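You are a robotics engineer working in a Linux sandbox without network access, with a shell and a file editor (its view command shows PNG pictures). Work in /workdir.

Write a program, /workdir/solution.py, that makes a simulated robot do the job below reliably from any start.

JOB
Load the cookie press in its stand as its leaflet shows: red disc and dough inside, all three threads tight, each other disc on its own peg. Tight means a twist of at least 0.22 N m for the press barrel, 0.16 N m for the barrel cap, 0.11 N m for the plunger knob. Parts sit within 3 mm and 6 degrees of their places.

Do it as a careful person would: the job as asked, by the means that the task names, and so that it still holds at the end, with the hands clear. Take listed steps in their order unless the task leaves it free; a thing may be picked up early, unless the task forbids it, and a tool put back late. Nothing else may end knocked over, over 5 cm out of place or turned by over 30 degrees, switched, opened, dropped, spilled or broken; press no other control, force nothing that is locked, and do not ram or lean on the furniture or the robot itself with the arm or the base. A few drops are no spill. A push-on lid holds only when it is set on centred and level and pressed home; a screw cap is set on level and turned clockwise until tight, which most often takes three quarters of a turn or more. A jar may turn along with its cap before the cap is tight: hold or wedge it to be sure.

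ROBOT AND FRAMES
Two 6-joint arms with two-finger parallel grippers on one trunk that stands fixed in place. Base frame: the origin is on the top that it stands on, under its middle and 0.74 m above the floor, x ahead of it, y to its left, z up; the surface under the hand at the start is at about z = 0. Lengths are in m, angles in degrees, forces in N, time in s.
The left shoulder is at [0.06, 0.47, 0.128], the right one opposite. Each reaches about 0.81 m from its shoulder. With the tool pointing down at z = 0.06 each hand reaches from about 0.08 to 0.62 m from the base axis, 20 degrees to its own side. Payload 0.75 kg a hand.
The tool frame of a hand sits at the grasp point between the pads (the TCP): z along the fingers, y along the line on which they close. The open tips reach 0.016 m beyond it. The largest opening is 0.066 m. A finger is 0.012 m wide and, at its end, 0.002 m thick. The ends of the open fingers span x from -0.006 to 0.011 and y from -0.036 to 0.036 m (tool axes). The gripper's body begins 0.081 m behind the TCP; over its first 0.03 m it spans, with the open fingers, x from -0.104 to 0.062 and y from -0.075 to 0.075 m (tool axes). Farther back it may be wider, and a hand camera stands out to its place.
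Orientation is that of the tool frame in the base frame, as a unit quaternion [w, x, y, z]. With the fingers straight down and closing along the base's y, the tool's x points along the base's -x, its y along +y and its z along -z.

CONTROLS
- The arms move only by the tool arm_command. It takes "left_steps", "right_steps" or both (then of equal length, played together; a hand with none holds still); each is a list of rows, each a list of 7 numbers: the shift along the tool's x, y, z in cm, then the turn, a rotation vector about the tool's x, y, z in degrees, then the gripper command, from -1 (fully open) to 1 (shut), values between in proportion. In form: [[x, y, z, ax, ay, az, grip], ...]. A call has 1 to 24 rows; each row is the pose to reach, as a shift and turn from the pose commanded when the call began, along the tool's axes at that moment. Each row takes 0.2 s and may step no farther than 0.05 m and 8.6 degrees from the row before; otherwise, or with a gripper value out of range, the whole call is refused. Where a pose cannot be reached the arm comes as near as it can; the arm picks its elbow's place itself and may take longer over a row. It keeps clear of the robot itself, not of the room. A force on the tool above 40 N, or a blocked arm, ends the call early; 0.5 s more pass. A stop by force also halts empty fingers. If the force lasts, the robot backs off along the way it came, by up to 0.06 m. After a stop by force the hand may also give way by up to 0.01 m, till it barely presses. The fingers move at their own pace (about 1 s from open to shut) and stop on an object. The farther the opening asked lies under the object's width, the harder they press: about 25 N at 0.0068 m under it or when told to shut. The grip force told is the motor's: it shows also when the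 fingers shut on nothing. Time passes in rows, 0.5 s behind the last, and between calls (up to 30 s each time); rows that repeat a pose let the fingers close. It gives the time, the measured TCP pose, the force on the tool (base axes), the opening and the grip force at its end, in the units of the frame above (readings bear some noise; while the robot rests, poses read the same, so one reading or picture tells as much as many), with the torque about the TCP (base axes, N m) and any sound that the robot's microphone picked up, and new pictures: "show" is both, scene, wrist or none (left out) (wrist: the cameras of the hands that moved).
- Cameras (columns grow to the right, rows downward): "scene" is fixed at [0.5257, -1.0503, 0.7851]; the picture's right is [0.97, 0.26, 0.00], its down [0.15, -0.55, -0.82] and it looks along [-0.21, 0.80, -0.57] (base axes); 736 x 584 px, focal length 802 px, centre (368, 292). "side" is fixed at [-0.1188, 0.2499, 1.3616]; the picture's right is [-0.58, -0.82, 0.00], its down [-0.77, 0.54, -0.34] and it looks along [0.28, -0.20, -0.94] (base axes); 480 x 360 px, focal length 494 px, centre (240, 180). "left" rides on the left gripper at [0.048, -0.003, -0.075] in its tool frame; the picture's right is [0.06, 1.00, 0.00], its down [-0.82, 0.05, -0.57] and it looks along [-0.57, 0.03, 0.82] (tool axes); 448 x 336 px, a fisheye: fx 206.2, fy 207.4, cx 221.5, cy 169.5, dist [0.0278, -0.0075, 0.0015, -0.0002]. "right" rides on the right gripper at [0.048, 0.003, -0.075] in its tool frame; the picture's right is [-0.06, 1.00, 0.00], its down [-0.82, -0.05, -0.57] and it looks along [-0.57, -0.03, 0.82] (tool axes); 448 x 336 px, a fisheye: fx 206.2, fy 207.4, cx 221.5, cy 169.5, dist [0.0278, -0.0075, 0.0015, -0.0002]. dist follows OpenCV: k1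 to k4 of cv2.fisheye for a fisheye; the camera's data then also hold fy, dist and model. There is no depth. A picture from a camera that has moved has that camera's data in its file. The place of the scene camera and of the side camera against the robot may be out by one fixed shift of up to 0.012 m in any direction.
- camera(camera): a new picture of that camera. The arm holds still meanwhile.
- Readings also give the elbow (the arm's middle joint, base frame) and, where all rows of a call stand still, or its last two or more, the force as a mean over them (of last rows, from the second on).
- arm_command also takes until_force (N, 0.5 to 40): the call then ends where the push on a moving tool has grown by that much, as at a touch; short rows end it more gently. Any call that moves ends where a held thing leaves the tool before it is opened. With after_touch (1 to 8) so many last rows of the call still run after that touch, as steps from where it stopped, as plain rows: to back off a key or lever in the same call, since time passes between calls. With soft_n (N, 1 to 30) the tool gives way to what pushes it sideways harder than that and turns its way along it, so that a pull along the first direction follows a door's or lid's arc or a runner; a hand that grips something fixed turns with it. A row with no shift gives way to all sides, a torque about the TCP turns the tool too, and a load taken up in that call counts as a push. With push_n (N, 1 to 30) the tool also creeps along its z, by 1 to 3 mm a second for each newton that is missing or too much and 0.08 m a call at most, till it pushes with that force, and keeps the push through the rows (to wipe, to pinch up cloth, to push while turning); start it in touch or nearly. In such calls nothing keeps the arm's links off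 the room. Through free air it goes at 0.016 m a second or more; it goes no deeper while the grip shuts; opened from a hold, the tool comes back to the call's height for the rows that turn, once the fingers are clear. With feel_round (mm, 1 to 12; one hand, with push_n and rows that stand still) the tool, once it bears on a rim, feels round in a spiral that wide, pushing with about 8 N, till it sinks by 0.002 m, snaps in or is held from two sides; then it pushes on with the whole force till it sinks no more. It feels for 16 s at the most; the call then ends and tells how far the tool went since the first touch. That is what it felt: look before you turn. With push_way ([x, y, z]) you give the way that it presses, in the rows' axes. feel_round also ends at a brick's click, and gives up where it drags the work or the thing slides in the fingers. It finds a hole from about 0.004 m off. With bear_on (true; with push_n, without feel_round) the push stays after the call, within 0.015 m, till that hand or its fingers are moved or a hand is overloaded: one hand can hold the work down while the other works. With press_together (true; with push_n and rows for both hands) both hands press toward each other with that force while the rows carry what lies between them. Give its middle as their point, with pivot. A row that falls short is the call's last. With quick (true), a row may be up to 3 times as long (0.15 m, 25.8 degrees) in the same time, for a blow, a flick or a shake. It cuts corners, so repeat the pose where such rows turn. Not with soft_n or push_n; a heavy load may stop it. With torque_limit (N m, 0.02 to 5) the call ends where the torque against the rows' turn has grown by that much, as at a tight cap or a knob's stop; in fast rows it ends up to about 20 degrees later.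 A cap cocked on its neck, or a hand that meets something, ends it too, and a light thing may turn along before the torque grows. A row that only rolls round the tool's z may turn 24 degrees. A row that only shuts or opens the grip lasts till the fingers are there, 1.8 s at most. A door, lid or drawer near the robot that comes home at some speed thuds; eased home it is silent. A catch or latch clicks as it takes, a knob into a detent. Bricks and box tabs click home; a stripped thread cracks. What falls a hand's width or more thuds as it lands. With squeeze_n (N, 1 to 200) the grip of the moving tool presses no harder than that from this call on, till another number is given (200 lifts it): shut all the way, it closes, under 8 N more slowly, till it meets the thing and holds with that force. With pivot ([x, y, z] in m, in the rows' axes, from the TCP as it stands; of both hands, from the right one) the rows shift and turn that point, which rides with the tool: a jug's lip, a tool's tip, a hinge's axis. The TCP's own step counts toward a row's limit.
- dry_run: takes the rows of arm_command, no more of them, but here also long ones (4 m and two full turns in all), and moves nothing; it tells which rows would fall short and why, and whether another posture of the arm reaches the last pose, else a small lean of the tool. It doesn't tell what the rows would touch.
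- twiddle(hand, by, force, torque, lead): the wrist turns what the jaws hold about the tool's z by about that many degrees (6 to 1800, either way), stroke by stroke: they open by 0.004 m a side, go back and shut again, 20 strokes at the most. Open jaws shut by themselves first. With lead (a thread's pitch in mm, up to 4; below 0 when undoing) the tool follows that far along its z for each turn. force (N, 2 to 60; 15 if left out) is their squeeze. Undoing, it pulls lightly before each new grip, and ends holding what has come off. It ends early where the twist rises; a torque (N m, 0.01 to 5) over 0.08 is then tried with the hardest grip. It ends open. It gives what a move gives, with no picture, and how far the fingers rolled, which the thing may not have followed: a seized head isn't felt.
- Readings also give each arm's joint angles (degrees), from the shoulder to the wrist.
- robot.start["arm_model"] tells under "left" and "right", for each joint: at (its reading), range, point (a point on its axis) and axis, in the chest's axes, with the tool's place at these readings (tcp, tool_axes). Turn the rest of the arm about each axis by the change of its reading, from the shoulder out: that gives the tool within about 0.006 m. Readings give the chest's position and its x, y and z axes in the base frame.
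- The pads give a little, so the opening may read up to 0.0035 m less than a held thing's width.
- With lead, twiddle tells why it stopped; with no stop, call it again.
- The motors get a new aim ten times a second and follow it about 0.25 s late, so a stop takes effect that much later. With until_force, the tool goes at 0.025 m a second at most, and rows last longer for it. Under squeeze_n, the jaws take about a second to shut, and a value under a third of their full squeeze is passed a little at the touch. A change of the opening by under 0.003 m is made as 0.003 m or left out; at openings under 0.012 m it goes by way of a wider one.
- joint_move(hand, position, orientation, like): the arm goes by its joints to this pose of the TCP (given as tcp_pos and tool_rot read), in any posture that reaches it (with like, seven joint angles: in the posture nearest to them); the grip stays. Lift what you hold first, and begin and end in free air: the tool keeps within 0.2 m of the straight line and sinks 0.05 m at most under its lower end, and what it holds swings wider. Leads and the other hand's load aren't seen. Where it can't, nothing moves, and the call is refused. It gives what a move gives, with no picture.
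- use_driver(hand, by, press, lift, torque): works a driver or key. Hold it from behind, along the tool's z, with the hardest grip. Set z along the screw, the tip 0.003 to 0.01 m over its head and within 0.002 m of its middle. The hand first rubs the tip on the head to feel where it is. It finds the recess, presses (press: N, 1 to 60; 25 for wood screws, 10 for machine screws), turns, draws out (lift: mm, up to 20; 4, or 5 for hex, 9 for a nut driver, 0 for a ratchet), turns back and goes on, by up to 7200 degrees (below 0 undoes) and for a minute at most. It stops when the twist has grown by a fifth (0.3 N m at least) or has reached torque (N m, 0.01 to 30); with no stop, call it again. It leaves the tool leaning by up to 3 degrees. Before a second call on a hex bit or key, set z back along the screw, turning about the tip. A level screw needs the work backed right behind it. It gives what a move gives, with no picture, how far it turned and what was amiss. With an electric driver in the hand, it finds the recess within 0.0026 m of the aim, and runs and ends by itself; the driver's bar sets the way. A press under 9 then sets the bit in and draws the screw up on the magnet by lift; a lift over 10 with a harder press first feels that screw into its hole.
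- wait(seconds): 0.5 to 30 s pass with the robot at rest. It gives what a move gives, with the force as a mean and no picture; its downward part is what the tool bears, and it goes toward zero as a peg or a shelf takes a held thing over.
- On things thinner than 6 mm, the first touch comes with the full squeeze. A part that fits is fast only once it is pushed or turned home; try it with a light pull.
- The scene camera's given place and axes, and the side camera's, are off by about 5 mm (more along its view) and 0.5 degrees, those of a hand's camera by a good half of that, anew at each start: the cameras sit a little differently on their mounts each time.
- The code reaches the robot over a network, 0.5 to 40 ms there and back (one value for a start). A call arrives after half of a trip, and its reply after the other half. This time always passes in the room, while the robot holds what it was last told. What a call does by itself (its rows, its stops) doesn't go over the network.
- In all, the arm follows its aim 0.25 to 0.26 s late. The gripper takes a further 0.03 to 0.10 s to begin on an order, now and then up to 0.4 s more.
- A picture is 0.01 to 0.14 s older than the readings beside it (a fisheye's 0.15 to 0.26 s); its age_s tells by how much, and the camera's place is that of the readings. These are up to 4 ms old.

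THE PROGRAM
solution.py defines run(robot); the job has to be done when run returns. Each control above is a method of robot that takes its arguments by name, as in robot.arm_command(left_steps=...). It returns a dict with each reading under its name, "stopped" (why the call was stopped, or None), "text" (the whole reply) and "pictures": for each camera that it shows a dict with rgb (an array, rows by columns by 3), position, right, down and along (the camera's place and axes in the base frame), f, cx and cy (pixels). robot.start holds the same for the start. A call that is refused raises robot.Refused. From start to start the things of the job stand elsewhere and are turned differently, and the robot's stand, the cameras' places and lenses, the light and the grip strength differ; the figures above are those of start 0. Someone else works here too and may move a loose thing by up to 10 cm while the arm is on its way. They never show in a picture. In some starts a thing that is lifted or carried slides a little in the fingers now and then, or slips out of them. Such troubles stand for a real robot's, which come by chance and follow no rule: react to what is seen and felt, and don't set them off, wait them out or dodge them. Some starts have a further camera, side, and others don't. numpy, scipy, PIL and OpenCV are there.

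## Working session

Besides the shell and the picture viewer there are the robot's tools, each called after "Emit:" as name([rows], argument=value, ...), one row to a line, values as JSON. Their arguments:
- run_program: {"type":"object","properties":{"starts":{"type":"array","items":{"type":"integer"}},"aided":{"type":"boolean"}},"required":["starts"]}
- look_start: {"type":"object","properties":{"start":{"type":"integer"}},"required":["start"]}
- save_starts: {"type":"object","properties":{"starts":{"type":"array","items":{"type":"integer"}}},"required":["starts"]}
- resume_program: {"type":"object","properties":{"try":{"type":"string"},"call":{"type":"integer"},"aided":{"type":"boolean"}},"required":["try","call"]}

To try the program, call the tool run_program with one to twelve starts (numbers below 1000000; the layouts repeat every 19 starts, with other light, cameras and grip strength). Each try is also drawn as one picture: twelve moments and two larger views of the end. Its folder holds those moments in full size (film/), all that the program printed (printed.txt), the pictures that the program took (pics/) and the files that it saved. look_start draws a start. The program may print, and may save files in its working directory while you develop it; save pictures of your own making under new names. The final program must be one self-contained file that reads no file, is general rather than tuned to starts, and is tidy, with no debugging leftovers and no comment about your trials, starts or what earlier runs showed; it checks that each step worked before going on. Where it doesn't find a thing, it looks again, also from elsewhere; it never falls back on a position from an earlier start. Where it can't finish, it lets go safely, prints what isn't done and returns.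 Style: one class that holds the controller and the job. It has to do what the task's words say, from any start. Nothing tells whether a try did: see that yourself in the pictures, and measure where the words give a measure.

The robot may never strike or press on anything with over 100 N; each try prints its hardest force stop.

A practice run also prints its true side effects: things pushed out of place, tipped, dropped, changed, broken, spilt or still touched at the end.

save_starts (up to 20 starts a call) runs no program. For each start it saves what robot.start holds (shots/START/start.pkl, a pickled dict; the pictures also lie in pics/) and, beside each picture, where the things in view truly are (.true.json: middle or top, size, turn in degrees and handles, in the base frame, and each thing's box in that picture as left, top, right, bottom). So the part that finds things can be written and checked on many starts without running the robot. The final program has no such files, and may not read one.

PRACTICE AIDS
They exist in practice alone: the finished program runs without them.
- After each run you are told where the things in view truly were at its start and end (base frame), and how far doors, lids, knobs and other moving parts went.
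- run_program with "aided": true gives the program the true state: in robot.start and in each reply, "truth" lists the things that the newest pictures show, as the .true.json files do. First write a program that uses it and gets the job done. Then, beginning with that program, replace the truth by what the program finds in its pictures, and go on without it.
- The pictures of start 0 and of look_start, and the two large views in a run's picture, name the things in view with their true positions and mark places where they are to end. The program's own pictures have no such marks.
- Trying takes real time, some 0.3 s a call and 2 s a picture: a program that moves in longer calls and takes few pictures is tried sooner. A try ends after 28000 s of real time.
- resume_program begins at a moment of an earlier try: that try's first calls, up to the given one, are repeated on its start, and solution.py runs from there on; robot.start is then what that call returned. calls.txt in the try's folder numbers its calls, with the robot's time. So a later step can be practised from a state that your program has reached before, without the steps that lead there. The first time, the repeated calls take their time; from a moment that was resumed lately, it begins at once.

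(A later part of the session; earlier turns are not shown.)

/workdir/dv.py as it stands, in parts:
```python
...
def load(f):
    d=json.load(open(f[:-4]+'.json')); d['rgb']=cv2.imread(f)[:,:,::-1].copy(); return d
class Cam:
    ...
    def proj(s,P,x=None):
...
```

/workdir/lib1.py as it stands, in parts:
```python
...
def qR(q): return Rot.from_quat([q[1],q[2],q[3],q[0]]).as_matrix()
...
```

View /workdir/v/a.png

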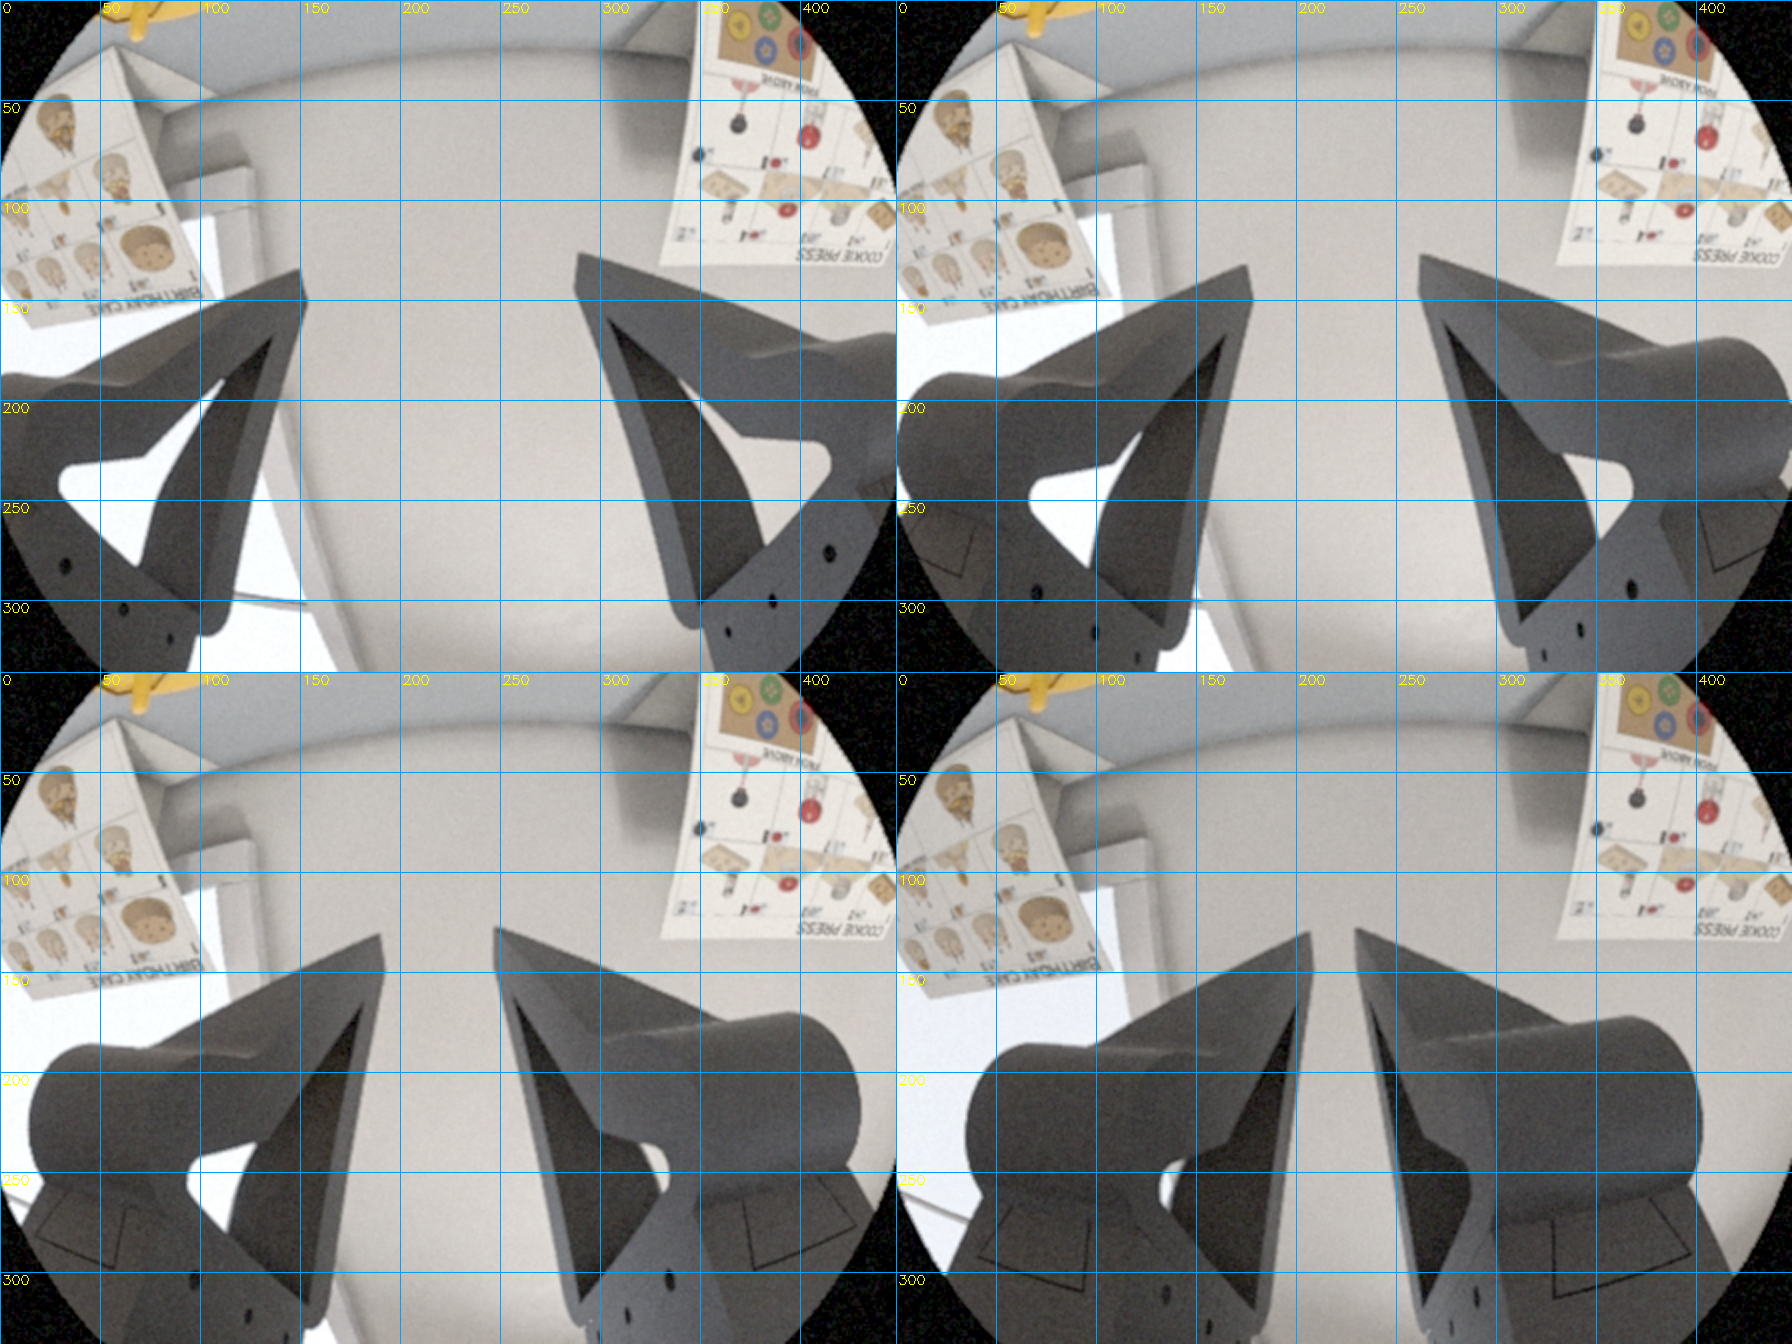

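```bash
cd /workdir; cat > t8.py <<'E'
from dv import *
from lib1 import qR
np.set_printoptions(suppress=True,linewidth=200,precision=1)
st,log=pickle.load(open('runs/005_start3/log.pkl','rb'))
o=[l for l in log if l['tag']=='gap'][0]['o']; cam=Cam(o['pictures']['right']); R=qR(o['right_tool_rot']); p=np.array(o['right_tcp_pos'])
x=np.r_[R@np.radians([.21,-.1,-.05]),R@[-.0008,.0017,.0035]]
G=[.066,.0401,.0258,.0099]
pts={'A':[((149.5,134.5),(289.5,126)),((174.5,132),(262.5,127)),((190,131),(247,127.5)),((207,129.5),(229.5,128))],
'B':[((153.5,150),(287,145)),((178.5,149.5),(261.5,146)),((192.5,149),(247,146)),((208.5,148.5),(229.5,147))],
'C':[((117,305),(335,303)),((146,311),(301,311)),((163,313),(282,312)),((186,314),(258,314))],
'E':[None,((55,190),(387,173)),((73,188),(366,173)),((98,187),(340,174))],
'top':[None,((28,186),(418,168)),((45,186),(395,170)),((67,185),(366,172))],
'out':[None,((0,225),(447,212)),((15,228),(430,214)),((35,228),(403,216))]}
for k,v in pts.items():
    def f(z): return np.concatenate([cam.proj(p+R@[z[0],s*(g/2+z[1]),z[2]],x)-uv for g,pr in zip(G,v) if pr for s,uv in zip((-1,1),pr)])
    r=least_squares(f,[0,0,0.]); print(k,r.x*1000,r.fun.reshape(-1,2).mean(0),r.fun.std().round(2))
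ims=[]
for i in (0,1,5,6,2,11):
    s=pickle.load(open(f'shots/{i}/start.pkl','rb')); c=Cam(s['pictures']['scene']); im=c.rgb.copy()
    for z in np.arange(0,.71,.1):
        for xx in (0,-.1,-.2):
            u=c.proj([xx,0,z]).astype(int); cv2.circle(im,tuple(u),3,{0:(255,0,0),-.1:(0,255,0),-.2:(255,255,0)}[xx],-1)
    for h in('left','right'):
        R=qR(s[h+'_tool_rot']); p=np.array(s[h+'_tcp_pos'])
        for q in [(-.104,.022,-.085),(-.104,-.022,-.085),(-.125,.022,-.125),(-.125,-.022,-.125),(.062,0,-.075),(0,.075,-.055),(0,-.075,-.055),(-.03,.075,-.1),(-.03,-.075,-.1),(.03,.075,-.1),(.03,-.075,-.1),(0,0,-.2)]:
            cv2.circle(im,tuple(c.proj(p+R@q).astype(int)),2,(0,255,255),-1)
    ims.append(im)
cv2.imwrite('v/a.png',np.vstack([np.hstack(ims[:3]),np.hstack(ims[3:])])[:,:,::-1])
E
python3 t8.py
```

```text
A [ 9.   0.2 14.5] [-0.1  0. ] 0.26
B [-0.6  0.1 14.4] [0.1 0. ] 0.47
C [-26.8   7.4 -52.5] [ 0.5 -0. ] 1.08
E [ 19.5  24.9 -37.5] [-1.3 -0. ] 1.54
top [ 26.3  25.3 -45.2] [-1.6  0.1] 1.2
out [ 23.7  29.  -56. ] [-0.1 -0.2] 1.98
```

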